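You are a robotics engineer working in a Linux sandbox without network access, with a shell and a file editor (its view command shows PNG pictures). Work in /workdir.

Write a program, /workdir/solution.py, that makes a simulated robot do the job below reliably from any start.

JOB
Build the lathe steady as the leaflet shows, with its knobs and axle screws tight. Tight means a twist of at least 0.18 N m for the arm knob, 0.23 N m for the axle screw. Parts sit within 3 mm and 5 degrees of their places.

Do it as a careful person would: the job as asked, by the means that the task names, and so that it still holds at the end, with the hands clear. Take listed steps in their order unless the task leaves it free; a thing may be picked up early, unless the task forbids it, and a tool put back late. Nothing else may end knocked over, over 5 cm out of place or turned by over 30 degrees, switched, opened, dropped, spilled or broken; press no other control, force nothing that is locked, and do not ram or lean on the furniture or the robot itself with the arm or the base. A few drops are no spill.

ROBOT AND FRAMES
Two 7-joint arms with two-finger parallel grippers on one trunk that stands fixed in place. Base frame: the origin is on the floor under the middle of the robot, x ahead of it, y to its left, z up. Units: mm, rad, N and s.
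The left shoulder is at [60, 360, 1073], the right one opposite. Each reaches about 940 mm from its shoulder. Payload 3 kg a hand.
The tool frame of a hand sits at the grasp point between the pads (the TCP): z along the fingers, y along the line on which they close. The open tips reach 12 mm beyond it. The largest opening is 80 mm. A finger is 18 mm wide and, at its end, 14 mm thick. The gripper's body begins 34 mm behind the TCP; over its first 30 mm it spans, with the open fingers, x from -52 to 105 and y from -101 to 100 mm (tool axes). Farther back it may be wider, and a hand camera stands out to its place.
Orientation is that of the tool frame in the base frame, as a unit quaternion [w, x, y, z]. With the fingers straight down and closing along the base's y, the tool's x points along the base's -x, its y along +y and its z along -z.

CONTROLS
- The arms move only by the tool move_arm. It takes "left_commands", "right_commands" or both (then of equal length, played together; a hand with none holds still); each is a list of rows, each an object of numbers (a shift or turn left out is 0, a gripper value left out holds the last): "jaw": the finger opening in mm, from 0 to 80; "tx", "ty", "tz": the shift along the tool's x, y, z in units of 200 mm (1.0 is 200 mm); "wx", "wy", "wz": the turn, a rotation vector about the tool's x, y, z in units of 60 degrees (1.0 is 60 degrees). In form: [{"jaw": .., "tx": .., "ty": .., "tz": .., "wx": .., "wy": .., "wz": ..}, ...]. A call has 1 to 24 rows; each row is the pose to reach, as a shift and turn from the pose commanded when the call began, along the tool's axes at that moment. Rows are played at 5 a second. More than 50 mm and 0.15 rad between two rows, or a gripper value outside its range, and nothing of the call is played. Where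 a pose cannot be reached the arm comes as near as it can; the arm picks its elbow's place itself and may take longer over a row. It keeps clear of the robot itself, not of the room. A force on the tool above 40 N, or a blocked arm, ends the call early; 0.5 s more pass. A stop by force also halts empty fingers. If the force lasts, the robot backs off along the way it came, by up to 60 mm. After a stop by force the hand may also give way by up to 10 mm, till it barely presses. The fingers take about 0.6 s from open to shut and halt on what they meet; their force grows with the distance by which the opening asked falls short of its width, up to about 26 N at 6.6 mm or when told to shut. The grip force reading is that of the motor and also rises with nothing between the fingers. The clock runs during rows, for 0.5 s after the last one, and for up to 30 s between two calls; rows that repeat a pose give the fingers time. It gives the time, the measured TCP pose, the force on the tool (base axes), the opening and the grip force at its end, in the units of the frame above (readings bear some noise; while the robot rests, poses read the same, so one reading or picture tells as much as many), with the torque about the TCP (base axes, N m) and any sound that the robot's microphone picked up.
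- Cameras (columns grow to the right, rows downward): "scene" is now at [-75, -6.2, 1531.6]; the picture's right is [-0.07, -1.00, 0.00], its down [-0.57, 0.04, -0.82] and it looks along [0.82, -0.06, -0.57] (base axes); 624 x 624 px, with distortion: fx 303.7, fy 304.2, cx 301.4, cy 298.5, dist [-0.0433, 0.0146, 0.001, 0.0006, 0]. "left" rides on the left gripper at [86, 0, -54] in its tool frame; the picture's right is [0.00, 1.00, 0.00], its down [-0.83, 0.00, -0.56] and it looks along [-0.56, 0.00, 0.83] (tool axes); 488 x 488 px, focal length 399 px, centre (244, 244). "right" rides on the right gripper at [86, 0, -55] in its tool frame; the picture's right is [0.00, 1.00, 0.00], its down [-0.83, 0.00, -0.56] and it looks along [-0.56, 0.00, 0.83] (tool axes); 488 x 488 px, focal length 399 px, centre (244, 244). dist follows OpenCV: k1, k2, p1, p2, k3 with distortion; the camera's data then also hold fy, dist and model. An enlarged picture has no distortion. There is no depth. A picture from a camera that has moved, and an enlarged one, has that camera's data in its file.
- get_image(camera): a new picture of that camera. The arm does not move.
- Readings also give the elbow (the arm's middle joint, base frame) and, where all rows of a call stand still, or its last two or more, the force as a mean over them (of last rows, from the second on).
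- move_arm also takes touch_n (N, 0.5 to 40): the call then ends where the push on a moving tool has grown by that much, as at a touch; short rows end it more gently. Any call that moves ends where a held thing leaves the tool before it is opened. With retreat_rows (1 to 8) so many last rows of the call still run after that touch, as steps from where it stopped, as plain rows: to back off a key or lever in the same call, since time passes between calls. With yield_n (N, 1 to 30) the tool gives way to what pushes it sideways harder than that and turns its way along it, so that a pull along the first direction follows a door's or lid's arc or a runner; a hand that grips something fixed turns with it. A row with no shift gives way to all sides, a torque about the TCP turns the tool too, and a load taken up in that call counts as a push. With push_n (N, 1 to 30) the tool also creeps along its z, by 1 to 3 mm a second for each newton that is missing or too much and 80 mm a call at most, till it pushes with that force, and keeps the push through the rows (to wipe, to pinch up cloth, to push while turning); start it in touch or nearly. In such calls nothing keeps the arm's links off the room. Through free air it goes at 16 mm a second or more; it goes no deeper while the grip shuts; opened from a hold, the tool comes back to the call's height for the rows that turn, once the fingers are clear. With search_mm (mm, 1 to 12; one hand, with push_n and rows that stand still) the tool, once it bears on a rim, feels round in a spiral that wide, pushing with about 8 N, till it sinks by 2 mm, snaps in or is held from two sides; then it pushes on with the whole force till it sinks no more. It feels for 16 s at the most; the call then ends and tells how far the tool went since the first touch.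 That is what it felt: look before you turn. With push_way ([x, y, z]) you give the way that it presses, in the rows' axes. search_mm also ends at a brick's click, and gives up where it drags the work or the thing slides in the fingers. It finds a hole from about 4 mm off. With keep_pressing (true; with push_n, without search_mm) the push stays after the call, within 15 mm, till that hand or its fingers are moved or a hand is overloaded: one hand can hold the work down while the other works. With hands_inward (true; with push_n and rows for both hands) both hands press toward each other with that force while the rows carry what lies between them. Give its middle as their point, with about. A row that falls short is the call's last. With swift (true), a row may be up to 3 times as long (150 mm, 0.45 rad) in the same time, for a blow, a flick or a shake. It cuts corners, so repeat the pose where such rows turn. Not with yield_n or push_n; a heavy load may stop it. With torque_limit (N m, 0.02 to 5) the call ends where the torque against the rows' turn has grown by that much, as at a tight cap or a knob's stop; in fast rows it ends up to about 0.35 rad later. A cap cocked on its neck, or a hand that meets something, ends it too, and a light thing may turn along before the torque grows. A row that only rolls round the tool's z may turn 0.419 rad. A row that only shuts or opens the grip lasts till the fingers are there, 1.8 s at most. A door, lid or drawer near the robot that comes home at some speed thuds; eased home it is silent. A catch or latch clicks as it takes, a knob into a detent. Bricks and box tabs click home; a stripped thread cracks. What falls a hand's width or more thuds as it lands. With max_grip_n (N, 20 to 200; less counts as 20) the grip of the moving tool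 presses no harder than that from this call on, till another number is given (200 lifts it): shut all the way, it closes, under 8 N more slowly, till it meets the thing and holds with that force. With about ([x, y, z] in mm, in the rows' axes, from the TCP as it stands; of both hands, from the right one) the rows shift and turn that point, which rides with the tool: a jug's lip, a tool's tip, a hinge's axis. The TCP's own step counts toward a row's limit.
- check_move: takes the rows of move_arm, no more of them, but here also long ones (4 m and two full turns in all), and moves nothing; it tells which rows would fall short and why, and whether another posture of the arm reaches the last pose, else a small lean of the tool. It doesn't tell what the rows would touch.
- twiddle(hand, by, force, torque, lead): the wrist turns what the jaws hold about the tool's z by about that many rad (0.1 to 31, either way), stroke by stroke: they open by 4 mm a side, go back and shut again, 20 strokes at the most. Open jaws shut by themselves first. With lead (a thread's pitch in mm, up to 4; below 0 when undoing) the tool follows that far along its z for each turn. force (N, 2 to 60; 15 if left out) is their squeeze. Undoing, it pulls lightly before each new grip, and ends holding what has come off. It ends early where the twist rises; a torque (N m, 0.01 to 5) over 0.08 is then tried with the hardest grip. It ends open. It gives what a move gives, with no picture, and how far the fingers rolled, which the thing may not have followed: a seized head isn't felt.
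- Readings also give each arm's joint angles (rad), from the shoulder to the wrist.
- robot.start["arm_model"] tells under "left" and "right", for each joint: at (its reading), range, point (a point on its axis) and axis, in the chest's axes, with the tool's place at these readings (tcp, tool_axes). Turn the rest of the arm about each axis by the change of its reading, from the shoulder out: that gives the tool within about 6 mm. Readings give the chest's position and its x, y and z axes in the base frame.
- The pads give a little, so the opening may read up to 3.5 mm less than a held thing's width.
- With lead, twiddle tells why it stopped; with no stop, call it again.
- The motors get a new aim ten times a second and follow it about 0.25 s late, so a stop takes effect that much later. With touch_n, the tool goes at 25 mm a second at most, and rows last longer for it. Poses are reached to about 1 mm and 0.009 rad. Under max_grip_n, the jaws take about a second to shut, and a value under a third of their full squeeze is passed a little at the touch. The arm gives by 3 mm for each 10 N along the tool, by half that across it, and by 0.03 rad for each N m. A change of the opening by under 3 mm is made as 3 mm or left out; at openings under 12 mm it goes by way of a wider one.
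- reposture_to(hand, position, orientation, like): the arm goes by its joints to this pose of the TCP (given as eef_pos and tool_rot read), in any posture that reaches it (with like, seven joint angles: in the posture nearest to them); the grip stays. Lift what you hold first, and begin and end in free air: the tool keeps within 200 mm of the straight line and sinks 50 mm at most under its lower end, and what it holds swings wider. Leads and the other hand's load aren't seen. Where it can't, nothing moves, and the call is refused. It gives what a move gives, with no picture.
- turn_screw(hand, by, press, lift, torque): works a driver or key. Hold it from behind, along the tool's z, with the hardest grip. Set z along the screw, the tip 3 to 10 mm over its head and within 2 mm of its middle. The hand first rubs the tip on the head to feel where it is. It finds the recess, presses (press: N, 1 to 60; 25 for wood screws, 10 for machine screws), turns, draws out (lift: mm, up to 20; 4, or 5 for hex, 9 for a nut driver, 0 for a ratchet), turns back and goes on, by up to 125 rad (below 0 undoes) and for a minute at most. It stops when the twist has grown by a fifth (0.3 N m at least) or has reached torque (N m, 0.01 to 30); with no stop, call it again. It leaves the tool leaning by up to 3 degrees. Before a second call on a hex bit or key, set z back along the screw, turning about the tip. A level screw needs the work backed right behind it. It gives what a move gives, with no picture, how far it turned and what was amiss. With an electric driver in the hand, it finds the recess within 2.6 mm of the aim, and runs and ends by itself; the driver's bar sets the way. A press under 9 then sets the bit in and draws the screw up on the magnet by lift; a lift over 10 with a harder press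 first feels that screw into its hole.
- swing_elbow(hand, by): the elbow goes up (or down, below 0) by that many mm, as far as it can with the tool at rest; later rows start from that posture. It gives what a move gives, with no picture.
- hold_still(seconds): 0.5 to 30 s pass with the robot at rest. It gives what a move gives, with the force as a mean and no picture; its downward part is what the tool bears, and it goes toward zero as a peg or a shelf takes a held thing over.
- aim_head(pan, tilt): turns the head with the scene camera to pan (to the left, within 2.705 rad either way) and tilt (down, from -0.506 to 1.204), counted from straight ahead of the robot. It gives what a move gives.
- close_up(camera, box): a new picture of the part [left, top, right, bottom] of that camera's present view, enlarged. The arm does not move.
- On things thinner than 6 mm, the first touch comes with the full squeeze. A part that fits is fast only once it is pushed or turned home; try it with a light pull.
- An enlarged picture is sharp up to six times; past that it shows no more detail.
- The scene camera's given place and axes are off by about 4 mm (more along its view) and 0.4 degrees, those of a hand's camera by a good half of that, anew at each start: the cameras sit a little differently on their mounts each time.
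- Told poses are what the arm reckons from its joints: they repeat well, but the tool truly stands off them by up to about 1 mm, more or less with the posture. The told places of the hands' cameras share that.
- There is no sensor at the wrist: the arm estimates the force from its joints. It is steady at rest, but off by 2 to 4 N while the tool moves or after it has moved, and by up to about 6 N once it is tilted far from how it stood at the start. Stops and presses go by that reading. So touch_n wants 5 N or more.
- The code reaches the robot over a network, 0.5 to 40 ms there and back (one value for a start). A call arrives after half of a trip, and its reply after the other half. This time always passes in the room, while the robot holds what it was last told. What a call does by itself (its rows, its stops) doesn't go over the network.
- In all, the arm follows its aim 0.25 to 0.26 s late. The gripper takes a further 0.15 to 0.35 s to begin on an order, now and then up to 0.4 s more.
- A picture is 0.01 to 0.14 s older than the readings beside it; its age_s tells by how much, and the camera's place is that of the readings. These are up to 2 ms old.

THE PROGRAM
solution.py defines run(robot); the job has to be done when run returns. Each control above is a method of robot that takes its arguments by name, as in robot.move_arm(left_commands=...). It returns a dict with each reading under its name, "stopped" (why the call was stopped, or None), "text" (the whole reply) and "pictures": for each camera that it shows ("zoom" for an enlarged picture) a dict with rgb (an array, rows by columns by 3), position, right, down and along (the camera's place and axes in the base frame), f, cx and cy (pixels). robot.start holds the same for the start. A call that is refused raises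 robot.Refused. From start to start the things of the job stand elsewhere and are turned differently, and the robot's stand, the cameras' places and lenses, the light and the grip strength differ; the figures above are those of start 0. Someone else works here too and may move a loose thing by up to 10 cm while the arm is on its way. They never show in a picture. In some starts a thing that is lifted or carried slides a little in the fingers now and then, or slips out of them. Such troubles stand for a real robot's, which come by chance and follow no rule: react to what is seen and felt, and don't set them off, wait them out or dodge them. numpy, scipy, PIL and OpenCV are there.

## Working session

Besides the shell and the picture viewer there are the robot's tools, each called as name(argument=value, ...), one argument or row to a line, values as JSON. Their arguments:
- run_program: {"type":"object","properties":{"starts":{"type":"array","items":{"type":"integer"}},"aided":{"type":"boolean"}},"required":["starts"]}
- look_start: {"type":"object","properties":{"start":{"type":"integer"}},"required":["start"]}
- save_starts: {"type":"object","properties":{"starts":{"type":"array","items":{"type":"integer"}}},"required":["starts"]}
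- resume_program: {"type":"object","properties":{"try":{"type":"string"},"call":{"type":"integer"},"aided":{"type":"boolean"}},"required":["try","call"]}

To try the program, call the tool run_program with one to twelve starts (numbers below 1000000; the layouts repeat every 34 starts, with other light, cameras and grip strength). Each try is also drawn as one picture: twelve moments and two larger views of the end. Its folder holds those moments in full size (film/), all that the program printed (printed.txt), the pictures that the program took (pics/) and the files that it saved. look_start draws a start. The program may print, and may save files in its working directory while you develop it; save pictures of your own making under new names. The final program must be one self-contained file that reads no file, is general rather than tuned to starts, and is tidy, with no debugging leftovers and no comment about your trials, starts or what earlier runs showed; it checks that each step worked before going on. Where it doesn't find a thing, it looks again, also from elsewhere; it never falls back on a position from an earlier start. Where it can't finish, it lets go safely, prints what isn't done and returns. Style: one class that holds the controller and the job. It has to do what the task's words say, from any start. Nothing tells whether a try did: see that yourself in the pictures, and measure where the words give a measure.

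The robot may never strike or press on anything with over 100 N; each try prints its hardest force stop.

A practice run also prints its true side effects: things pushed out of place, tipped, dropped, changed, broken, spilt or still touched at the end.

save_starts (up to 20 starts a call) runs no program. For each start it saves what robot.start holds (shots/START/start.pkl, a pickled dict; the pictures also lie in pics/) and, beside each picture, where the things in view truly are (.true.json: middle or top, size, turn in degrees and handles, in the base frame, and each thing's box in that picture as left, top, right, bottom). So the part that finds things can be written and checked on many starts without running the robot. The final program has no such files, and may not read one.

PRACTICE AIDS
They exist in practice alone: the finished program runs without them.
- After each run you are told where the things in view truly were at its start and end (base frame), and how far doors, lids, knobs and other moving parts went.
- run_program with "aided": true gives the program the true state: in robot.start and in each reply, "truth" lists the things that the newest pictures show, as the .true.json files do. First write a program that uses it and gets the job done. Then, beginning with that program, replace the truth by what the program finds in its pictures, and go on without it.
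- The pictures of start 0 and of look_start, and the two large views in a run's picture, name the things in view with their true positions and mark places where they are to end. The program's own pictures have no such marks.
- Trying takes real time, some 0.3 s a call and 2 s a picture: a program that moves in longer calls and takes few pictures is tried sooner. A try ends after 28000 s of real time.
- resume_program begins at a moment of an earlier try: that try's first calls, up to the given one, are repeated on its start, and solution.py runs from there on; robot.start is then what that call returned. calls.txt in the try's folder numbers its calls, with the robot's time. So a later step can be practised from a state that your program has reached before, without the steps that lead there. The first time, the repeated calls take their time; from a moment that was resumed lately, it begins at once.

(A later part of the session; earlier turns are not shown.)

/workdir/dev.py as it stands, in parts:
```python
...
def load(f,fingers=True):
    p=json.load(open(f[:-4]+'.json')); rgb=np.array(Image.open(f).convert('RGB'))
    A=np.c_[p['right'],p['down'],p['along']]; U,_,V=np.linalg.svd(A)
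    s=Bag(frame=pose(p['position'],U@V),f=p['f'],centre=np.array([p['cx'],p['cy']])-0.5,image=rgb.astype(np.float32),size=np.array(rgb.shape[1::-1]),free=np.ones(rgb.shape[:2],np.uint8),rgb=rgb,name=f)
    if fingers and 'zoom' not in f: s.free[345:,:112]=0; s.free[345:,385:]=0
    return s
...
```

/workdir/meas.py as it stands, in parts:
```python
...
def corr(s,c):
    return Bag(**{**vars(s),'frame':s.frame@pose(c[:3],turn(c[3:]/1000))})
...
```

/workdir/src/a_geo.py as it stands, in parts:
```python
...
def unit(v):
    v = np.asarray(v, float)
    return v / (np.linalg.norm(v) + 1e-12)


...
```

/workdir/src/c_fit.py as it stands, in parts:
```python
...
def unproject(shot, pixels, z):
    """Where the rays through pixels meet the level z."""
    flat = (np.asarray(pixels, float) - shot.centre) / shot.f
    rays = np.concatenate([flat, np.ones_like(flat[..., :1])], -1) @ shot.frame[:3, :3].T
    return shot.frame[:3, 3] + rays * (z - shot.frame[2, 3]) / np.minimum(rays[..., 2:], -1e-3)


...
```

```bash
cd /workdir && cat src/c_fit.py && cat dev.py && cat base0.py && cat kin.py
```

```text
# ---------------------------------------------------------------- pictures

def project(shot, points):
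    local = (np.asarray(points, float) - shot.frame[:3, 3]) @ shot.frame[:3, :3]
    return local[..., :2] / np.maximum(local[..., 2:], 1e-3) * shot.f + shot.centre


def unproject(shot, pixels, z):
    """Where the rays through pixels meet the level z."""
    flat = (np.asarray(pixels, float) - shot.centre) / shot.f
    rays = np.concatenate([flat, np.ones_like(flat[..., :1])], -1) @ shot.frame[:3, :3].T
    return shot.frame[:3, 3] + rays * (z - shot.frame[2, 3]) / np.minimum(rays[..., 2:], -1e-3)


def scale_at(shot, point):
    """Pixels per mm at a point."""
    return shot.f / max((point - shot.frame[:3, 3]) @ shot.frame[:3, 2], 1.0)


def sample(image, pixels):
    pixels = np.asarray(pixels, np.float32)
    return cv2.remap(image, pixels[..., 0], pixels[..., 1], cv2.INTER_LINEAR, borderMode=cv2.BORDER_REPLICATE)


def hull(pixels):
    """Indices of the convex hull, running so that (dy, -dx) points outward."""
    return cv2.convexHull(pixels.astype(np.float32), returnPoints=False)[:, 0]


def depth_inside(polygon, pixels):
    """How far pixels lie inside a convex polygon."""
    along = np.roll(polygon, -1, 0) - polygon
    outward = along[:, ::-1] * [1, -1] / (np.hypot(*along.T)[:, None] + 1e-9)
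    return ((polygon * outward).sum(1) - pixels @ outward.T).min(1)


def paint(mask, pixels, value=1):
    corners = cv2.convexHull(np.round(np.clip(pixels, -3e3, 3e3) * 16).astype(np.int32))
    cv2.fillConvexPoly(mask, corners, value, cv2.LINE_8, 4)


def trace(points, pixels, spacing):
    """Evenly spaced samples of a closed outline: points, pixels and outward normals."""
    along = np.roll(pixels, -1, 0) - pixels
    lengths = np.hypot(*along.T) + 1e-9
    ends = np.cumsum(lengths)
    steps = np.linspace(0, ends[-1], int(np.clip(ends[-1] / spacing, 8, 400)), endpoint=False) + 0.01
    edge = np.minimum(np.searchsorted(ends, steps), len(ends) - 1)
    share = (1 - (ends[edge] - steps) / lengths[edge])[:, None]
    spots = points[edge] + share * (np.roll(points, -1, 0) - points)[edge]
    return spots, pixels[edge] + share * along[edge], along[edge][:, ::-1] * [1, -1] / lengths[edge, None]


def outline(shot, layers, frame, cover=(), spacing=4.0):
    """The visible outline of a model: points (in its frame), normals (in the picture), dark inside or not."""
    eye = apply(inverse(frame), shot.frame[:3, 3])
    covers = [pixels[hull(pixels)] for pixels in (project(shot, solid.cloud) for solid in cover)]
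    found = []
    for part in reversed(layers):
        loops = [(solid.cloud, part.dark) for solid in part.solids]
        loops += [(points, True) for points, facing in part.marks if unit(eye - points[0]) @ facing > 0.25]
        shapes = []
        for points, _ in loops:
            pixels = project(shot, apply(frame, points))
            order = hull(pixels)
            shapes.append((points[order], pixels[order]))
        bodies = [pixels for _, pixels in shapes[:len(part.solids)]]
        for index, (points, corners) in enumerate(shapes):
            spots, pixels, normals = trace(points, corners, spacing)
            seen = np.ones(len(spots), bool)
            for other in covers:
                seen &= depth_inside(other, pixels) < -2.0
            if index < len(bodies):
                for other in bodies[:index] + bodies[index + 1:]:
                    seen &= depth_inside(other, pixels) < -0.3
            found.append(np.c_[spots, normals, np.full(len(spots), loops[index][1])][seen])
        covers += bodies
    found = np.vstack(found)
    pixels = project(shot, apply(frame, found[:, :3]))
    seen = ((pixels > 3) & (pixels < shot.size - 4)).all(1)
    found = found[seen]
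    if len(found):
        found = found[sample(shot.free, pixels[seen][None])[0] > 0]
    return found[:, :3], found[:, 3:5], found[:, 5] > 0


def edge_strength(step, dark):
    """Strength of colour steps (outside minus inside); around a dark thing only a rise counts."""
    return np.where(dark, np.maximum(step.mean(-1), 0), np.sqrt((step ** 2).mean(-1)))


def find_edges(shot, pixels, normals, dark, reach):
    """Offset along each normal, and strength, of the best edge within reach."""
    stride = max(0.5, reach / 8)
    width = max(2, int(round(0.8 / stride)))
    count = int(np.ceil(reach / stride)) + 1
    offsets = np.arange(-count - width, count + width + 1) * stride
    line = pixels[:, None] + offsets[:, None] * normals[:, None]
    across = normals[:, None, ::-1] * [1, -1] * max(1.0, stride)
    profile = sum(sample(shot.image, line + k * across) for k in (-1, 0, 1)) / 3
    profile = cv2.blur(profile, (3, 1))
    strength = edge_strength(profile[:, 2 * width:] - profile[:, :-2 * width], dark[:, None])
    offsets = offsets[width:-width]
    before, here, after = strength[:, :-2], strength[:, 1:-1], strength[:, 2:]
    merit = np.sqrt(here) * ((here >= before) & (here > after)) * np.exp(-0.7 * (offsets[1:-1] / reach) ** 2)
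    rows, best = np.arange(len(pixels)), merit.argmax(1)
    a, b, c = before[rows, best], here[rows, best], after[rows, best]
    fine = np.clip(0.5 * (a - c) / np.minimum(a - 2 * b + c, -1e-6), -0.5, 0.5)
    return offsets[best + 1] + fine * stride, b * (merit[rows, best] > 0)


def best_shift(shot, pixels, normals, dark, reach):
    """The shift in the picture, within reach, that lays an outline best on edges."""
    stride = max(1.0, reach / 9)
    grid = np.arange(-9, 10) * stride
    shifts = np.stack(np.meshgrid(grid, grid), -1).reshape(-1, 2)
    shifts = shifts[np.hypot(*shifts.T) <= reach + 0.01]
    few = slice(None, None, max(1, len(pixels) // 150))
    spots, span = pixels[few] + shifts[:, None], normals[few] * max(1.5, stride)
    strength = edge_strength(sample(shot.image, spots + span) - sample(shot.image, spots - span), dark[few])
    merit = (strength / (strength + 20)).mean(1) * (1 - 0.1 * (np.hypot(*shifts.T) / reach) ** 2)
    return shifts[merit.argmax()]


def fit(shots, layers, frame, doubt, reach=3.0, cover=(), middle=(0, 0, 0)):
    """Lays a model on the edges of pictures, starting from a pose.

    doubt holds the standard deviations of that pose (shifts along and turns
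    about the base axes), reach how far (mm) the outline may have to move.
    """
    start, doubt = frame, np.maximum(np.asarray(doubt, float), 1e-5)
    prior = np.diag(doubt ** -2.0)
    result = Bag(pose=frame, match=0.0, pairs=[], seen=0)
    for stage, share in enumerate((1.0, 0.45, 0.45, 0.25, 0.15, 0.1, 0.0, 0.0)):
        centre = apply(frame, middle)
        rows, misses, weights, widths, hits, result.pairs = [], [], [], [], [], []
        for shot in shots:
            scale = scale_at(shot, centre)
            points, normals, dark = outline(shot, layers, frame, cover, max(3.0, 0.8 * scale))
            if len(points) < 8:
                continue
            world = apply(frame, points)
            pixels = project(shot, world)
            span = max(2.0, 0.35 * scale, share * reach * scale)
            if stage == 0:
                offsets = normals @ best_shift(shot, pixels, normals, dark, span)
                strength = np.full(len(points), 30.0)
            else:
                offsets, strength = find_edges(shot, pixels, normals, dark, span)
            depth = (world - shot.frame[:3, 3]) @ shot.frame[:3, 2]
            slope = np.c_[normals * shot.f, -((pixels - shot.centre) * normals).sum(1)] / depth[:, None]
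            slope = slope @ shot.frame[:3, :3].T
            noise = max(0.5, 0.12 * scale, 0.3 * span if stage else 0) * np.sqrt(max(1, len(points) / 40))
            sure = strength ** 2 / (strength ** 2 + 10 ** 2)
            rows.append(np.c_[slope, np.cross(world - centre, slope) * (stage > 0)] / noise)
            misses.append(offsets / noise)
            weights.append(sure)
            widths.append(np.full(len(points), (0.4 if stage else 9) * span / noise))
            hits.append(sure * (np.abs(offsets) < max(1.2, 0.3 * scale)))
            result.pairs.append((shot, points, pixels + offsets[:, None] * normals, normals, sure))
        if not rows:
            return Bag(pose=start, match=0.0, pairs=[], seen=0)
        rows, misses, weights, widths, hits = map(np.concatenate, (rows, misses, weights, widths, hits))
        gone = np.r_[centre - apply(start, middle), turn_vector(frame[:3, :3] @ start[:3, :3].T)]
        step = np.zeros(6)
        for _ in range(4):
            weight = weights / (1 + ((misses - rows @ step) / widths) ** 2) ** 2
            step = np.linalg.solve(rows.T @ (rows * weight[:, None]) + prior, rows.T @ (weight * misses) - prior @ gone)
        frame = shifted(turned(frame, step[3:], centre), step[:3])
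        result.pose, result.match, result.seen = frame, float(hits.mean()), len(hits)
    return result


import json, glob, sys, os
from PIL import Image
for f in sorted(glob.glob('/workdir/src/[a-e]_*.py')): exec(compile(open(f).read(),f,'exec'))
def load(f,fingers=True):
    p=json.load(open(f[:-4]+'.json')); rgb=np.array(Image.open(f).convert('RGB'))
    A=np.c_[p['right'],p['down'],p['along']]; U,_,V=np.linalg.svd(A)
    s=Bag(frame=pose(p['position'],U@V),f=p['f'],centre=np.array([p['cx'],p['cy']])-0.5,image=rgb.astype(np.float32),size=np.array(rgb.shape[1::-1]),free=np.ones(rgb.shape[:2],np.uint8),rgb=rgb,name=f)
    if fingers and 'zoom' not in f: s.free[345:,:112]=0; s.free[345:,385:]=0
    return s
def draw(shot,layers,frame,im=None,k=1,col=(255,0,255),cover=()):
    if im is None: im=cv2.resize(np.ascontiguousarray(shot.image.astype(np.uint8)),None,fx=k,fy=k,interpolation=cv2.INTER_CUBIC)
    P,N,D=outline(shot,layers,frame,cover,spacing=3)
    for u in project(shot,apply(frame,P)):
        x,y=np.round((u+0.5)*k-0.5).astype(int); im[y:y+1+(k>1),x:x+1+(k>1)]=col
    return im
def sheet(ims,cols,out='/workdir/pics/m.png'):
    h=max(i.shape[0] for i in ims); w=max(i.shape[1] for i in ims); rows=-(-len(ims)//cols)
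    M=np.zeros((rows*h,cols*w,3),np.uint8)
    for k,i in enumerate(ims): M[k//cols*h:k//cols*h+i.shape[0],k%cols*w:k%cols*w+i.shape[1]]=i
    Image.fromarray(M).save(out)
import numpy as np, json, time
from scipy.spatial.transform import Rotation as Rot
def R_of(q): return Rot.from_quat([q[1],q[2],q[3],q[0]]).as_matrix()
def q_of(R):
    x,y,z,w=Rot.from_matrix(R).as_quat(); return [float(w),float(x),float(y),float(z)]
DOWN=np.diag([-1.,1,-1])
def rz(a): return Rot.from_euler('z',a,degrees=True).as_matrix()
def ry(a): return Rot.from_euler('y',a,degrees=True).as_matrix()
def ori(yaw,tilt=0,az=0): return rz(az)@ry(-tilt)@rz(yaw-az)@DOWN
CAM=np.array([86,0,-54.]); AL=np.array([-0.5616,0,0.8274])
LOG=open('log.txt','w')
def log(*a): print(*a,file=LOG,flush=True)
class B:
    def __init__(s,robot): s.robot=robot; s.r=robot.start; s.n=0; s.truth=robot.start.get('truth')
    def call(s,name,**k):
        r=getattr(s.robot,name)(**k); s.n+=1
        if 'left_eef_pos' in r: s.r=r
        if r.get('truth'): s.truth=r['truth']
        s.last=r
        return r
    def pose(s,h): return np.array(s.r[h+'_eef_pos']),R_of(s.r[h+'_tool_rot'])
    def show(s,h,tag=''):
        r=s.r; log(s.n,tag,'t',r['t'],r[h+'_eef_pos'],r[h+'_tool_rot'],'F',r[h+'_wrist_force'],'T',r[h+'_ft_torque'],'w',r[h+'_gripper_width'],r[h+'_grasp_force'],r['stopped'] or '',[l for l in r['text'].split('\n') if not l.startswith(('t:','left_','right_','chest','head')) and 'joints allow' not in l] or '')
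    def go(s,h,pos,R,**k):
        try: s.call('reposture_to',hand=h,position=list(map(float,pos)),orientation=q_of(R),**k); return True
        except s.robot.Refused as e: log('refused',pos,e); return False
    def move(s,h,p=None,R=None,jaw=None,step=40,hold=0,d=None,**k):
        p0,R0=s.pose(h)
        if d is not None: p=p0+d
        if p is None: p=p0
        if R is None: R=R0
        dp=R0.T@(np.array(p)-p0); w=Rot.from_matrix(R0.T@R).as_rotvec()
        n=int(max(1,np.ceil(np.linalg.norm(dp)/step),np.ceil(np.linalg.norm(w)/0.14)))
        rows=[]
        for i in list(range(1,n+1))+[n]*hold:
            row=dict(zip(('tx','ty','tz','wx','wy','wz'),map(float,np.r_[dp/200,w/(np.pi/3)]*i/n)))
            if jaw is not None: row['jaw']=jaw
            rows.append(row)
        return s.call('move_arm',**{h+'_commands':rows},**k)
    def lookat(s,h,P,dist,R,half=None,rep=False):
        pos=np.array(P)-R@AL*dist-R@CAM
        if rep: s.go(h,pos,R)
        else: s.move(h,pos,R)
        if half: return s.zoom(h,half)
    def zoom(s,h,half,u=244,v=244):
        r=s.call('close_up',camera=h,box=[int(u-half),int(v-half),int(u+half),int(v+half)])
        log(s.n,'zoom',[(t['name'],t['centre'],t['size'],t['yaw'],t['tilt']) for t in r.get('truth',[]) if 'box' in t or len(r['truth'])<6])
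        return r['pictures']['zoom']
import numpy as np, pickle
from scipy.spatial.transform import Rotation as Rot
S=pickle.load(open('/workdir/shots/0/start.pkl','rb'))
CH=np.array([0,0,1072.9])
def rot(a,t):
    K=np.array([[0,-a[2],a[1]],[a[2],0,-a[0]],[-a[1],a[0],0]]); return np.eye(3)+np.sin(t)*K+(1-np.cos(t))*K@K
class Arm:
    def __init__(s,m):
        s.at=np.array(m['at']); s.rng=np.array(m['range']); s.pt=np.array(m['point'])+CH; s.ax=np.array(m['axis']); s.ax/=np.linalg.norm(s.ax,axis=1)[:,None]
        s.tcp=np.array(m['tcp'])+CH; s.R=np.array(m['tool_axes']).T
    def fk(s,q):
        R=np.eye(3); t=np.zeros(3); P=[];A=[]
        for i in range(7):
            P.append(R@s.pt[i]+t); A.append(R@s.ax[i])
            Ri=rot(s.ax[i],q[i]-s.at[i]); t=t+R@(s.pt[i]-Ri@s.pt[i]); R=R@Ri
        return R@s.tcp+t,R@s.R,np.array(P),np.array(A)
    def ik(s,p,R,q0,n=80):
        q=np.array(q0,float)
        for _ in range(n):
            x,Rx,P,A=s.fk(q)
            e=np.r_[(p-x)/300,Rot.from_matrix(R@Rx.T).as_rotvec()]
            if np.abs(e).max()<1e-3: return q,True
            J=np.vstack([np.cross(A,x-P).T/300,A.T])
            dq=J.T@np.linalg.solve(J@J.T+1e-3*np.eye(6),e)
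            dq*=min(1,0.4/np.abs(dq).max())
            q=np.clip(q+dq,s.rng[:,0]+0.03,s.rng[:,1]-0.03)
        return q,False
ARM={h:Arm(S['arm_model'][h]) for h in ('left','right')}
DOWN=np.diag([-1.,1,-1])
def ori(yaw=0,pitch=0):
    return Rot.from_euler('z',yaw,degrees=True).as_matrix()@Rot.from_euler('y',pitch,degrees=True).as_matrix()@DOWN
if __name__=='__main__':
    for h in ARM:
        a=ARM[h]
        print(h,a.fk(np.zeros(7))[:3])
    for h in ARM:
      a=ARM[h]
      for z in (760,900,1000):
        print(h,'z',z,'max x for y')
        out=[]
        for y in range(-600,601,100):
            best=0
            q=a.at.copy()
            for x in range(500,1000,10):
                ang=np.degrees(np.arctan2(y-(360 if h=='left' else -360),x-60))
                q2,ok=a.ik(np.array([x,y,z]),ori(ang),q)
                if ok: best=x;q=q2
            out.append((y,best))
        print(out)
```

View /workdir/runs/010_start0/pics/032_zoom.png

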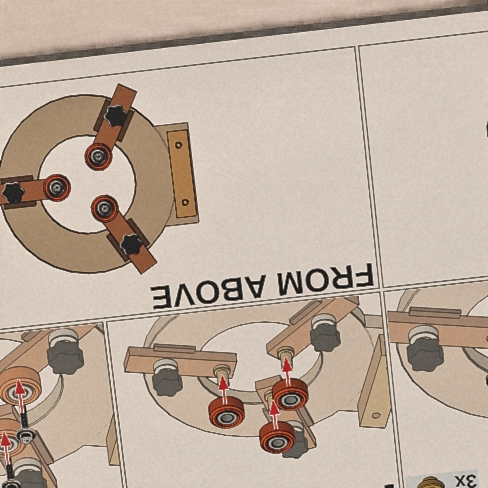

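```bash
cd /workdir && ls runs/010_start0/pics runs/004_start0/pics start0/pics runs/009_start0/pics; cat meas.py; cat meas4.py; head -c 3000 all_truth.txt
```

```text
runs/004_start0/pics:
000_left.json
000_left.png
000_right.json
000_right.png
000_scene.json
000_scene.png
003_left.json
003_left.png
004_zoom.json
004_zoom.png
005_zoom.json
005_zoom.png
006_zoom.json
006_zoom.png
007_zoom.json
007_zoom.png
009_zoom.json
009_zoom.png
011_left.json
011_left.png
012_zoom.json
012_zoom.png
014_zoom.json
014_zoom.png
016_zoom.json
016_zoom.png
019_right.json
019_right.png
020_zoom.json
020_zoom.png

runs/009_start0/pics:
000_left.json
000_left.png
000_right.json
000_right.png
000_scene.json
000_scene.png
018_zoom.json
018_zoom.png
020_zoom.json
020_zoom.png
022_zoom.json
022_zoom.png
025_zoom.json
025_zoom.png
027_zoom.json
027_zoom.png
029_zoom.json
029_zoom.png
033_zoom.json
033_zoom.png
035_zoom.json
035_zoom.png
037_zoom.json
037_zoom.png
040_zoom.json
040_zoom.png
042_zoom.json
042_zoom.png
044_zoom.json
044_zoom.png

runs/010_start0/pics:
000_left.json
000_left.png
000_right.json
000_right.png
000_scene.json
000_scene.png
004_right.json
004_right.png
007_right.json
007_right.png
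011_right.json
011_right.png
013_right.json
013_right.png
015_right.json
015_right.png
019_right.json
019_right.png
021_right.json
021_right.png
024_right.json
024_right.png
027_left.json
027_left.png
030_zoom.json
030_zoom.png
032_zoom.json
032_zoom.png
033_left.json
033_left.png
045_right.json
045_right.png

start0/pics:
000_left.json
000_left.png
000_right.json
000_right.png
000_scene.json
000_scene.png
from dev import *
from scipy.spatial import cKDTree
np.set_printoptions(precision=2,suppress=True,linewidth=160)
def corr(s,c):
    return Bag(**{**vars(s),'frame':s.frame@pose(c[:3],turn(c[3:]/1000))})
def bundle(shots,hands,make,d,free,F,fd,cams,camsig=(2,2,2.5,4,4,4),reaches=(3,2,1,0.6,0.4),mid=(0,0,0),per=0.0):
    names=sorted(set(hands)); d=dict(d); fd=np.array(fd,float)+1e-6
    x=np.r_[[d[k] for k in free],np.zeros(6),np.concatenate([cams[h] for h in names]),np.zeros(3*len(shots))]; x0=x.copy(); n=len(free)
    def un(x):
        dd={**d,**dict(zip(free,x[:n]))}; G=shifted(turned(F,x[n+3:n+6]/100,apply(F,mid)),x[n:n+3])
        cs={h:x[n+6+6*i:n+12+6*i] for i,h in enumerate(names)}; o=x[-3*len(shots):].reshape(-1,3)
        ss=[corr(s,cs[h]) for s,h in zip(shots,hands)]
        for s,oo in zip(ss,o): s.frame=shifted(s.frame,oo); s.f=s.f*(1+dd.get('df',0)/300)
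        return dd,G,cs,ss
    for re in reaches:
        dd,G,cs,ss=un(x); M=make(dd); obs=[]
        for s in ss:
            sc=scale_at(s,apply(G,mid)); P,N,D=outline(s,M,G,spacing=3); U=project(s,apply(G,P)); o,st=find_edges(s,U,N,D,max(2,re*sc))
            obs.append((U+o[:,None]*N,N,st**2/(st**2+100),sc))
        def res(x):
            dd,G,cs,ss=un(x); M=make(dd); r=[]
            for s,(E,N,W,sc) in zip(ss,obs):
                P,N2,D=outline(s,M,G,spacing=1.5); U=project(s,apply(G,P))
                i=cKDTree(np.c_[U,N2*15]).query(np.c_[E,N*15])[1]
                e=((U[i]-E)*N2[i]).sum(1)/sc; c=max(0.15,re*0.3)
                r.append(W*np.sign(e)*np.sqrt(np.log1p((e/c)**2))*c/0.4)
            return np.r_[np.concatenate(r),x[n:n+6]/(fd*[1,1,1,100,100,100]),(x[n+6:-3*len(shots)]-x0[n+6:-3*len(shots)])/np.tile(camsig,len(names)),x[-3*len(shots):]/(per+1e-3)]
        for it in range(2):
            r0=res(x); h=np.r_[[0.15]*n,[0.15]*3,[0.5]*3,([0.2]*3+[1.5]*3)*len(names),[0.1]*(3*len(shots))]; J=np.stack([(res(x+k*e)-res(x-k*e))/(2*k) if (per or i<len(x)-3*len(shots)) else 0*r0 for i,(k,e) in enumerate(zip(h,np.eye(len(x))))],1)
            x=x-np.linalg.solve(J.T@J+0.02*np.eye(len(x)),J.T@r0)
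    dd,G,cs,ss=un(x); print({k:round(float(v),2) for k,v in dd.items()}); print(' pose',G[:3,3],'axis',G[:3,2],'yaw',round(np.degrees(bearing(G[:3,0])),2),cs,'rms',np.sqrt((r0**2).mean()).round(2))
    return dd,G,cs,ss
def ring(d,n=32):
    rails=[block(d['rl'],d['rw'],d['th'],d['th']+d['rh'],(heading(a)*d['rr']+heading(a+np.pi/2)*s*d['ro'])[:2],a) for a in deg([0,120,240]) for s in (1,-1)]
    return [layer(cylinder(d['R'],0,d['th'],corners=n),block(60,d['tw'],0,d['th'],(-d['tab']+30,0))),layer(*rails,dark=True),
      layer(*[cylinder(d['sd'],d['th'],d['sh'],heading(a)[:2]*d['sr'],chamfer=0.01) for a in deg([0,120,240])],*[cylinder(d['dr'],d['th'],d['th']+d['dh'],(-d['dx'],s*d['dy']),chamfer=0.8) for s in (1,-1)])]
if __name__=='__main__':
    D='runs/010_start0/pics/'
    ns=('004_right','007_right','011_right','013_right','015_right','019_right','027_left','030_zoom')
    shots=[load(D+n+'.png') for n in ns]; hands=['right' if 'right' in n else 'left' for n in ns]
    d=dict(R=123,tw=138,tab=149,rl=45,rw=6,rh=4,rr=95,ro=17.5,sr=102.5,dr=4,dh=14,dx=134,dy=41,sd=3,sh=45.5)
    F=level_pose([755,-63.5,749],-np.pi/2)
    cams={'right':np.zeros(6),'left':np.zeros(6)}
    d,G,cams,ss=bundle(shots,hands,ring,d,list(d),F,[3,3,0,0,0,.02],cams,reaches=(6,4,3,2,1,.6,.4),per=0.1)
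    s=ss[4]; a=np.radians(np.arange(0,360,0.5))
    for r0 in (d['R'],65):
        P=apply(G,np.c_[np.cos(a)*r0,np.sin(a)*r0,np.full(len(a),18)]); U=project(s,P); U2=project(s,apply(G,np.c_[np.cos(a)*(r0+1),np.sin(a)*(r0+1),np.full(len(a),18)])); N=U2-U; k=np.hypot(*N.T)
        o,st=find_edges(s,U,N/k[:,None],np.zeros(len(a),bool),3); r=r0+o/k; m=np.abs(r-np.median(r))<1
        print(np.median(r),sorted([(round(abs((np.exp(1j*q*a)*(r-np.median(r))*m).mean()),3),q,round(np.angle((np.exp(1j*q*a)*(r-np.median(r))*m).mean()),2)) for q in range(16,70)])[-2:])
    sheet([draw(ss[i],ring(d),G,k=2)[100:750,:800] for i in (6,7)],2)
from meas import *
import pickle
cams=pickle.load(open('cams0.pkl','rb'))
D='runs/009_start0/pics/'; D2='runs/010_start0/pics/'
ims=[]
def do(name,files,hand,make,d,fixed,F,mid,fd=[2,2,0.3,0,0,0],re=(3,2,1,.5,.3)):
    shots=[load(f+'.png') for f in files]; print(name)
    r=fit([corr(s,cams[hand]) for s in shots],make(d),F,np.array(fd)*[2,2,1,1,1,1],5,middle=mid)
    d,G,_,ss=bundle(shots,[hand]*len(shots),make,d,[k for k in d if k not in fixed],r.pose,fd,{hand:cams[hand]},camsig=[.001]*6,reaches=re,mid=mid)
    ims.append(draw(ss[0],make(d),G)); return d,G
def knob(d):
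    return [layer(cylinder(d['br'],0,d['bh'],chamfer=0.5)),layer(cylinder(d['core'],d['bh'],22,chamfer=1),*[cylinder(d['lr'],d['bh'],22,heading(a)[:2]*(d['R']-d['lr']),chamfer=1,corners=16) for a in deg(np.arange(0,360,60))],dark=True)]
do('washer',[D+'025_zoom'],'left',lambda d:[layer(cylinder(d['R'],0,d['h'],chamfer=0.5),marks=[(circle(d['r'],d['h']-d['c']),UP)])],dict(R=13,h=9,r=3.4,c=0.4),[],level_pose([811,132,749]),(0,0,4))
do('wheel',[D+'033_zoom'],'right',lambda d:[layer(cylinder(d['R'],d['z'],18-d['z'],chamfer=d['c'],corners=28),marks=[(circle(d['r'],17.5),UP)])],dict(R=19,z=0.5,r=6.3,c=2),[],level_pose([736,-310,749]),(0,0,9))
do('axle',[D+'035_zoom',D2+'021_right'],'right',lambda d:[layer(cylinder(d['r0'],0,d['z0'],chamfer=0.5),cylinder(d['R'],d['z0'],d['z1'],chamfer=0.6),cylinder(d['r1'],d['z1'],30,chamfer=0.6),marks=[(circle(d['r'],29.2),UP)])],dict(r0=5,z0=6,R=9,z1=11,r1=6,r=3.2),[],level_pose([826,-280,749]),(0,0,15))
do('knob',[D+'027_zoom'],'left',knob,dict(br=7,bh=9,core=13,lr=4.5,R=16),['br'],level_pose([851,269,749],deg(-2)),(0,0,15),fd=[2,2,.3,0,0,.1])
a=unit([-np.cos(deg(155-90))*1,-np.sin(deg(155-90)),0.17])*[-1,-1,1]
do('screw',[D+'037_zoom',D+'040_zoom'],'right',lambda d:[layer(cylinder(d['r0'],0,d['z0'],chamfer=0.9),cylinder(d['R'],d['z0'],d['z1']),cylinder(d['r1'],d['z1'],d['h'],chamfer=0.4),dark=True)],dict(r0=3,z0=35,R=9,z1=36.6,r1=5,h=42),[],pose(np.array([790,-481,746.5])-unit([.33,.93,.17])*21,turn(swing(UP,[.33,.93,.17]))),(0,0,21),fd=[2,2,1,.1,.1,.1])
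do('arm',[D+'020_zoom',D+'022_zoom'],'left',lambda d:[layer(block(d['l'],d['w'],0,12),marks=[(circle(d['r'],12,(-d['hx'],0)),UP),(rectangle(d['sl'],d['sw'],12,(d['sx'],0)),UP)])],dict(l=118,w=28,r=5.2,hx=45,sl=23,sw=6.8,sx=17),[],level_pose([755,275,749],-np.pi/2),(0,0,6),fd=[2,2,.3,0,0,.05])
do('foot',[D+'022_zoom',D+'020_zoom'],'left',lambda d:[layer(block(d['l'],d['w'],0,30),marks=[(circle(d['r'],30,(s*d['hx'],0)),UP) for s in (1,-1)])],dict(l=120,w=28,r=4.2,hx=40),[],level_pose([804,264,749],deg(89)),(0,0,15),fd=[2,2,.3,0,0,.05])
do('key',[D2+'021_right',D+'042_zoom',D2+'019_right'],'right',lambda d:[layer(block(36+d['b'],36+d['b'],0,45),marks=[(circle(d['r'],45),UP)])],dict(b=0,r=4),[],level_pose([875,-335,749]),(0,0,15),fd=[4,4,.3,0,0,.05],re=(5,3,2,1,.5))
sheet(ims,4)
--- 0
   arm knob [882.0, 332.0, 760.0] yaw -11.0 tilt 0 [749.0, 771.0] 
   axle screw [790.0, -481.0, 746.0] yaw 155.0 tilt 80 [730.0, 762.0] 
   brass axle [751.0, -444.0, 764.0] yaw -178.0 tilt 0 [749.0, 779.0] 
   brass axle [826.0, -280.0, 764.0] yaw -69.0 tilt 0 [749.0, 779.0] 
   brass axle [831.0, -323.0, 764.0] yaw 82.0 tilt 0 [749.0, 779.0] 
   clamp washer [592.0, 214.0, 750.0] yaw 93.0 tilt 30 [739.0, 760.0] 
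   clamp washer [811.0, 132.0, 753.0] yaw -50.0 tilt 0 [749.0, 758.0] 
   clamp washer [900.0, 260.0, 753.0] yaw -52.0 tilt 0 [749.0, 758.0] 
   slotted arm [629.0, 373.0, 752.0] yaw 88.0 tilt 6 [740.0, 765.0] 
   slotted arm [695.0, 275.0, 755.0] yaw -90.0 tilt 0 [749.0, 761.0] 
   slotted arm [755.0, 275.0, 755.0] yaw -90.0 tilt 0 [749.0, 761.0] 
   steady foot [804.0, 264.0, 764.0] yaw 89.0 tilt 0 [749.0, 779.0] 
   steady ring [755.0, -50.0, 772.0] yaw -90.0 tilt 0 [749.0, 795.0] 
   steady wheel [608.0, -292.0, 758.0] yaw 27.0 tilt 0 [749.0, 767.0] 
   steady wheel [719.0, -496.0, 749.0] yaw 165.0 tilt 0 [740.0, 758.0] 
   steady wheel [736.0, -310.0, 758.0] yaw -134.0 tilt 0 [749.0, 767.0] 
--- 1
   arm knob [872.0, 277.0, 760.0] yaw -20.0 tilt 0 [749.0, 771.0] 
   axle screw [798.0, -371.0, 755.0] yaw -63.0 tilt 79 [740.0, 770.0] 
   brass axle [666.0, -480.0, 755.0] yaw -147.0 tilt 0 [740.0, 770.0] 
   brass axle [678.0, -304.0, 757.0] yaw 0.0 tilt 99 [746.0, 767.0] 
   brass axle [747.0, -384.0, 764.0] yaw 92.0 tilt 0 [749.0, 779.0] 
   clamp washer [602.0, 87.0, 753.0] yaw 57.0 tilt 0 [749.0, 758.0] 
   clamp washer [759.0, 165.0, 753.0] yaw 8.0 tilt 0 [749.0, 758.0] 
   clamp washer [842.0, 168.0, 753.0] yaw 168.0 tilt 0 [749.0, 758.0] 
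   slotted arm [635.0, 275.0, 755.0] yaw -90.0 tilt 0 [749.0, 761.0] 
   slotted arm [695.0, 275.0, 755.0] yaw -90.0 tilt 0 [749.0, 761.0] 
   slotted arm [755.0, 275.0, 755.0] yaw -90.0 tilt 0 [749.0, 761.0] 
   steady foot [710.0, 378.0, 755.0] yaw 11.0 tilt 0 [740.0, 770.0] 
   steady ring [755.0, -50.0, 772.0] yaw -90.0 tilt 0 [749.0, 795.0] 
   steady wheel [635.0, -272.0, 758.0] yaw -90.0 tilt 0 [749.0, 767.0] 
   steady wheel [750.0, -501.0, 749.0] yaw -83.0 tilt 0 [740.0, 758.0] 
   steady wheel [919.0, -468.0, 749.0] yaw 79.0 tilt 0 [740.0, 758.0] 
--- 2
   arm knob [808.0, 174.0, 760.0] yaw 146.0 tilt 0 [749.0, 771.0] 
   axle screw [640.0, -384.0, 755.0] yaw -70.0 tilt 79 [740.0, 770.0] 
   brass axle [607.0, -479.0, 755.0] yaw 169.0 tilt 0 [740.0, 770.0] 
   brass axle [688.0, -439.0, 764.0] yaw -110.0 tilt 0 [749.0, 779.0] 
   brass axle [818.0, -340.0, 764.0] yaw -8.0 tilt 0 [749.0, 779.0] 
   clamp washer [708.0, 155.0, 753.0] yaw -73.0 tilt 0 [749.0, 758.0] 
   clamp washer [789.0, 118.0, 753.0] yaw 170.0 tilt 0 [749.0, 758.0] 
   clamp washer [907.0, 283.0, 753.0] yaw -116.0 tilt 0 [749.0, 758.0] 
   slotted arm [633.0, 260.0, 755.0] yaw -84.0 tilt 0 [749.0, 761.0] 
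   slotted arm [666.0, 378.0, 746.0] yaw -171.0 tilt 0 [740.0, 752.0] 
   slotted arm [755.0, 275.0, 755.
```

```bash
cd /workdir && python3 mont.py pics/m.png 3 runs/004_start0/pics/00[4-7]_zoom.png runs/004_start0/pics/009_zoom.png runs/010_start0/pics/019_right.png; python3 mont.py pics/m2.png 3 runs/009_start0/pics/0{18,20,27,35,37,42}_zoom.png; cat mont.py
```

```text
import sys
from PIL import Image, ImageDraw
out=sys.argv[1]; cols=int(sys.argv[2]); fs=sys.argv[3:]
ims=[Image.open(f).convert('RGB') for f in fs]
w=max(i.width for i in ims); h=max(i.height for i in ims)
rows=(len(ims)+cols-1)//cols
M=Image.new('RGB',(w*cols,h*rows))
for k,i in enumerate(ims):
    M.paste(i,((k%cols)*w,(k//cols)*h)); ImageDraw.Draw(M).text(((k%cols)*w+3,(k//cols)*h+3),fs[k].split('/')[-1],fill=(255,0,255))
M.save(out)
```

View /workdir/start0/pics/000_scene.png

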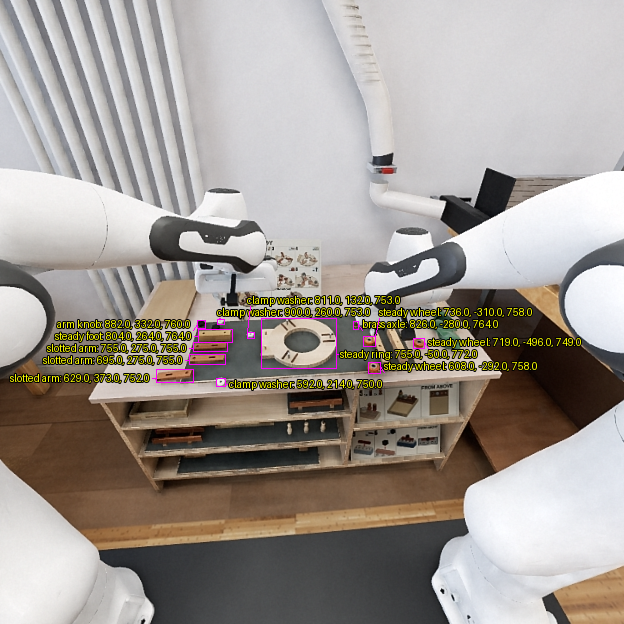

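View /workdir/pics/m.png

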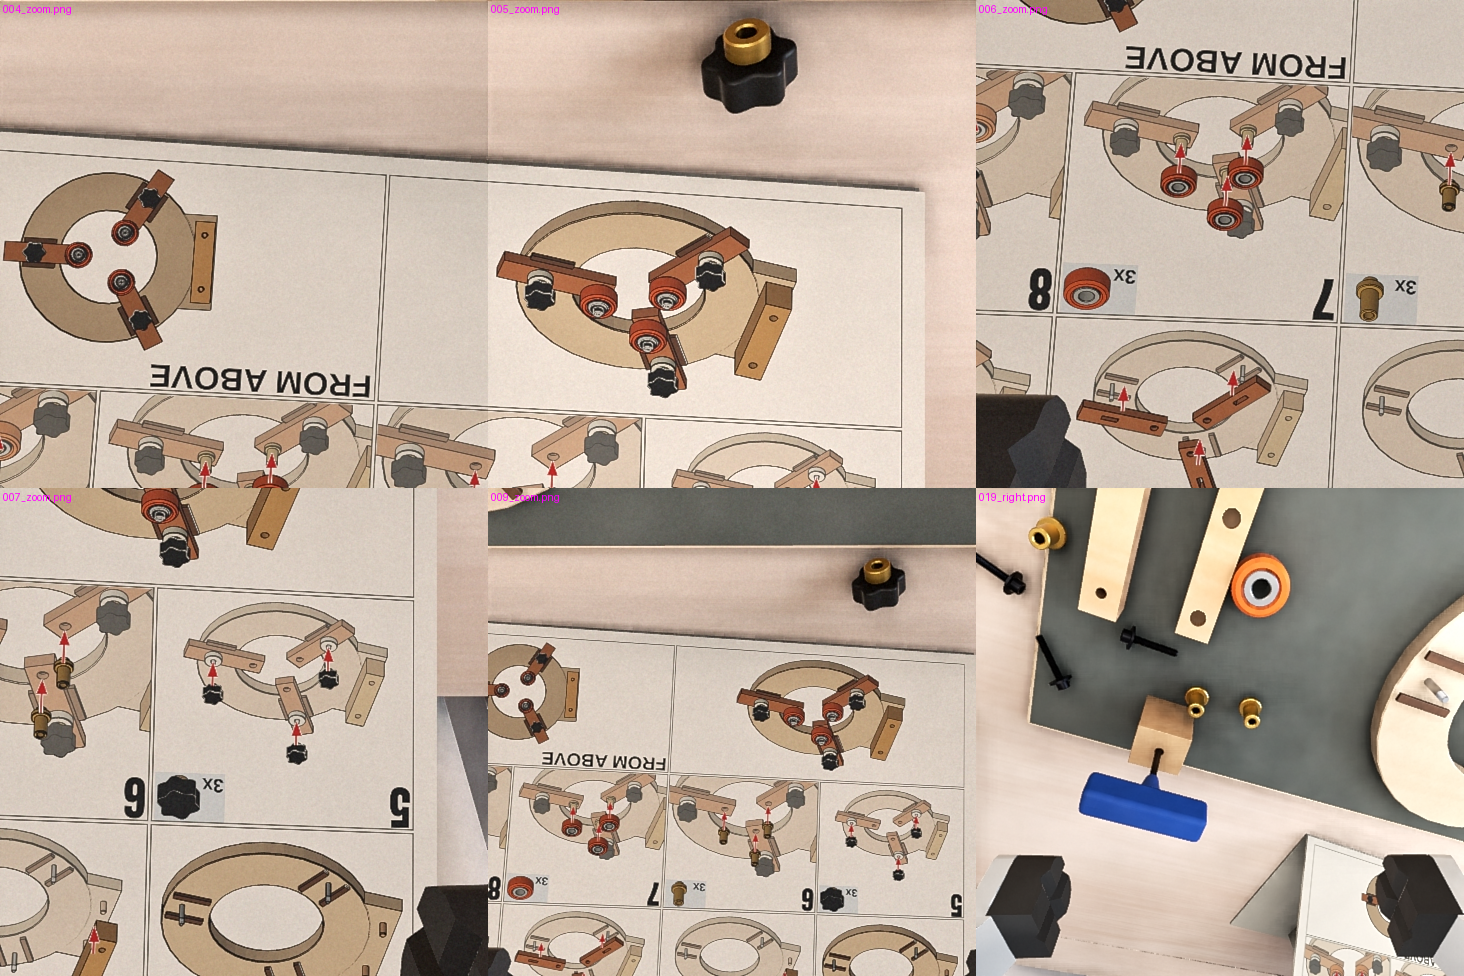

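View /workdir/pics/m2.png

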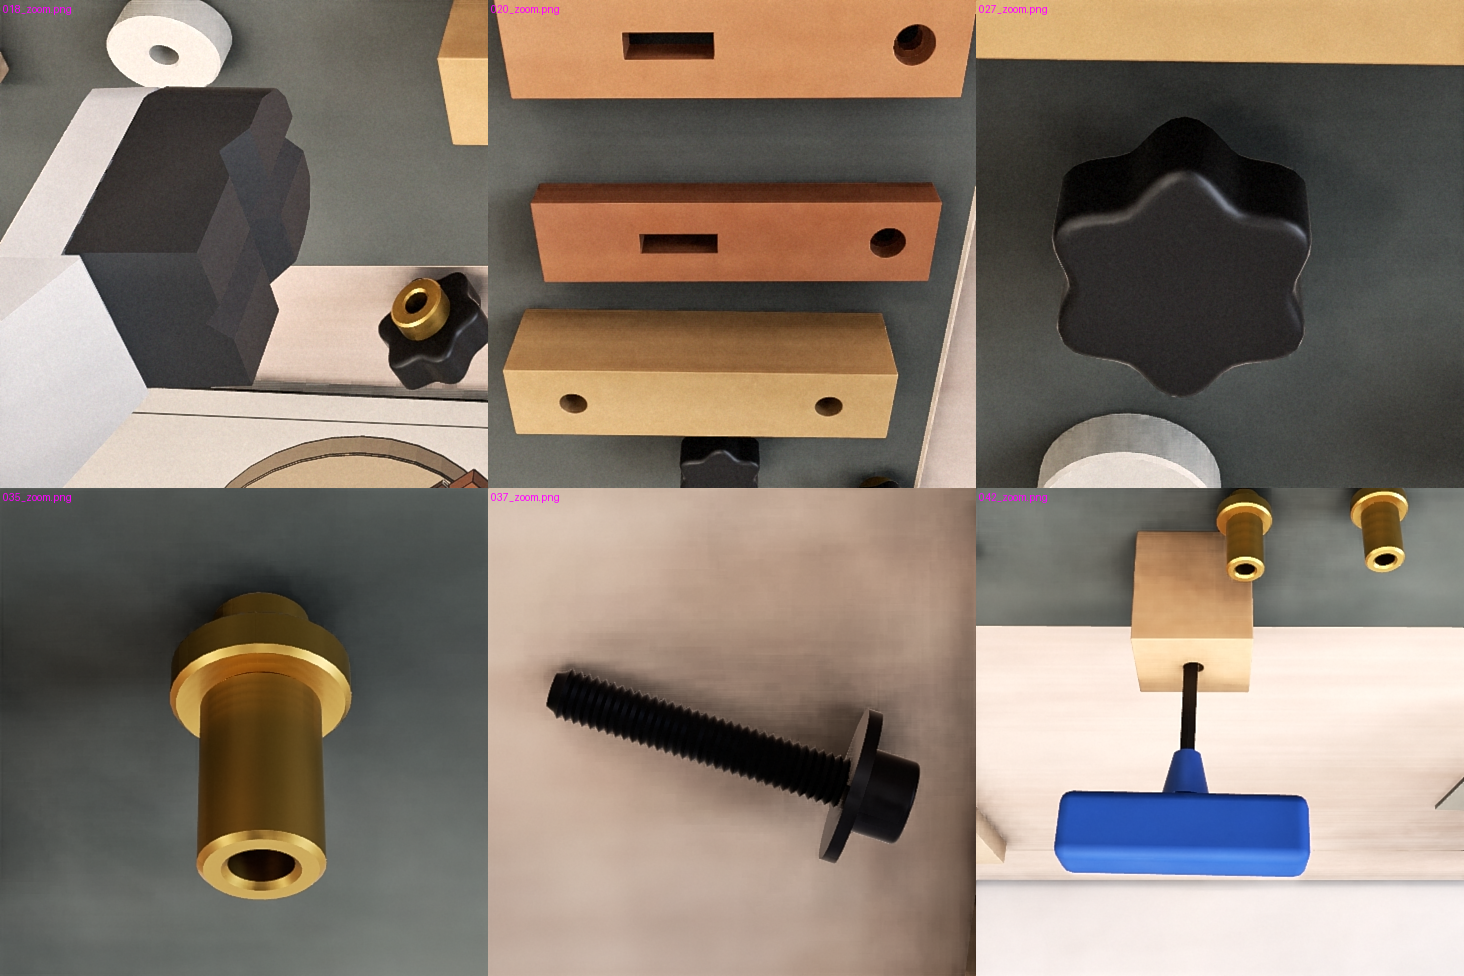

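```bash
cd /workdir && python3 mont.py pics/m.png 3 runs/010_start0/pics/0{21,24}_right.png runs/009_start0/pics/044_zoom.png; cat > meas5.py <<'E'
from meas import *
import pickle
cams=pickle.load(open('cams0.pkl','rb')); print(cams)
D='runs/009_start0/pics/'; D2='runs/010_start0/pics/'
for f in (D2+'019_right',D2+'021_right',D2+'024_right',D+'042_zoom',D+'044_zoom'):
    s=corr(load(f+'.png'),cams['right']); print(f,s.frame[:3,3],s.frame[:3,2],s.f)
E
python3 meas5.py; grep -h "key\|board" runs/010_start0/*.txt | head -5 | cut -c1-600
```

```text
{'left': array([-1.51, -0.08, -1.71,  1.97, -0.72,  6.74]), 'right': array([-1.35, -3.6 ,  2.42, -6.03,  1.82,  1.2 ])}
runs/010_start0/pics/019_right [ 677.94 -360.81 1030.67] [ 0.53  0.2  -0.82] 398.6
runs/010_start0/pics/021_right [ 694.72 -331.17  898.11] [ 0.9  -0.   -0.43] 398.6
runs/010_start0/pics/024_right [ 626.75 -513.87  977.47] [ 0.27  0.49 -0.83] 398.6
runs/009_start0/pics/042_zoom [ 639.8  -332.26  925.4 ] [ 0.9   0.   -0.43] 748.1
runs/009_start0/pics/044_zoom [ 623.86 -161.14  870.36] [ 0.81  0.   -0.58] 1080.5
{'name': 'lathe steady job board', 'centre': [755.0, -50.0, 767.0], 'size': [800.0, 310.0, 54.0], 'yaw': -90.0, 'tilt': 0, 'foot_top_z': [740.0, 794.0]}
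```

View /workdir/pics/m.png

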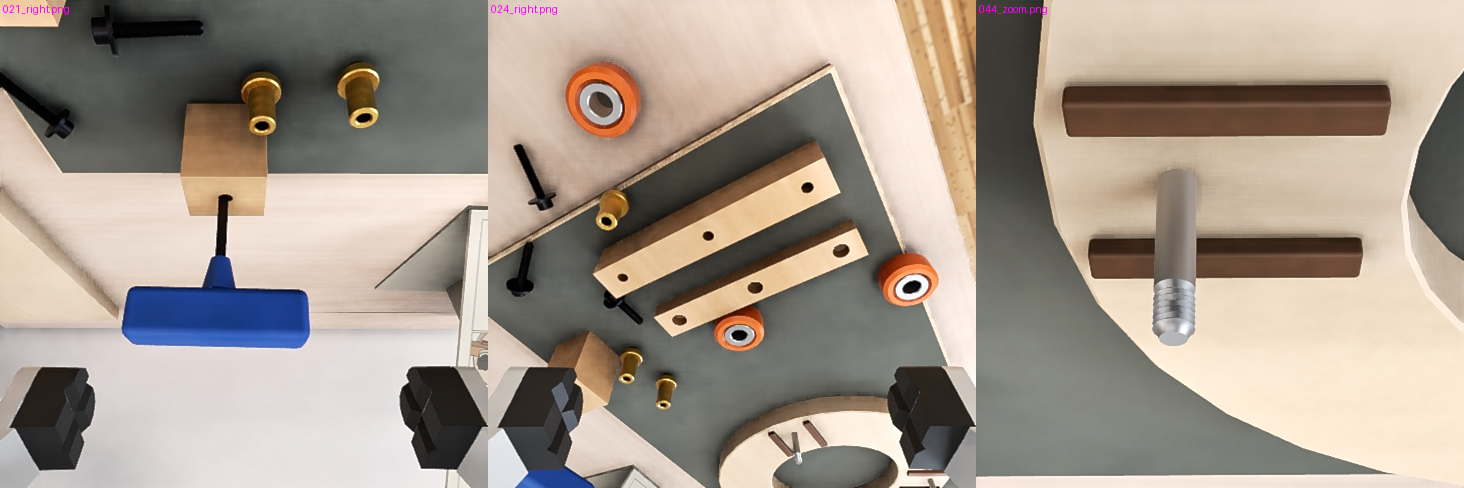

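```bash
cd /workdir && cat > meas5.py <<'E'
from meas import *
import pickle
cams=pickle.load(open('cams0.pkl','rb'))
D='runs/009_start0/pics/'; D2='runs/010_start0/pics/'
S={k:corr(load(f+'.png'),cams['right']) for k,f in dict(a=D2+'019_right',b=D2+'021_right',c=D2+'024_right',d=D+'042_zoom').items()}
def tri(name,**o):
    A=np.zeros((3,3));B=np.zeros(3)
    for k,u in o.items():
        s=S[k]; r=unit(s.frame[:3,:3]@np.r_[(np.array(u)-s.centre)/s.f,1]); M=np.eye(3)-np.outer(r,r); A+=M;B+=M@s.frame[:3,3]
    print(name,np.linalg.solve(A,B))
tri('blockhole',a=(182,265),b=(225,198),d=(217,178))
tri('hi hole far',a=(125,105),c=(135,277))
tri('lo hole far',a=(222,130),c=(191,320))
tri('lo hole mid',a=(255,30),c=(267,287))
tri('cone top',a=(177,288),b=(220,257),d=(212,262))
tri('handle corner',a=(229,352),b=(306,346),d=(330,386))
tri('handle corner2',a=(104,320),b=(125,343),d=(82,381))
c=S['c']
print(unproject(c,[(106,274),(125,298),(352,192),(334,163),(220,236),(319,187)],779))
print(unproject(c,[(166,316),(184,336),(380,255),(364,227),(267,287),(353,250)],759))
print(unproject(S['b'],[(181,177),(267,177),(264,215),(190,215)],794))
print(unproject(c,[(344,66)],749),unproject(S['b'],[(62,172)],749))
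E
python3 meas5.py
```

```text
blockhole [ 867.23 -340.59  790.74]
hi hole far [ 768.54 -405.39  775.55]
lo hole far [ 768.5  -342.45  760.  ]
lo hole mid [ 703.35 -342.89  760.12]
cone top [ 858.7  -341.56  826.97]
handle corner [ 863.52 -303.93  865.81]
handle corner2 [ 862.63 -379.75  864.87]
[[ 780.05 -418.26  779.  ]
 [ 782.64 -396.25  779.  ]
 [ 623.37 -395.32  779.  ]
 [ 625.5  -416.29  779.  ]
 [ 702.21 -406.87  779.  ]
 [ 638.06 -407.27  779.  ]]
[[ 783.16 -354.63  759.  ]
 [ 783.74 -329.78  759.  ]
 [ 623.66 -328.84  759.  ]
 [ 625.36 -355.65  759.  ]
 [ 703.47 -341.93  759.  ]
 [ 638.11 -341.93  759.  ]]
[[ 844.4  -359.75  794.  ]
 [ 844.1  -320.95  794.  ]
 [ 878.8  -320.66  794.  ]
 [ 879.17 -359.87  794.  ]]
[[ 599.61 -450.26  749.  ]] [[ 904.2  -447.05  749.  ]]
```

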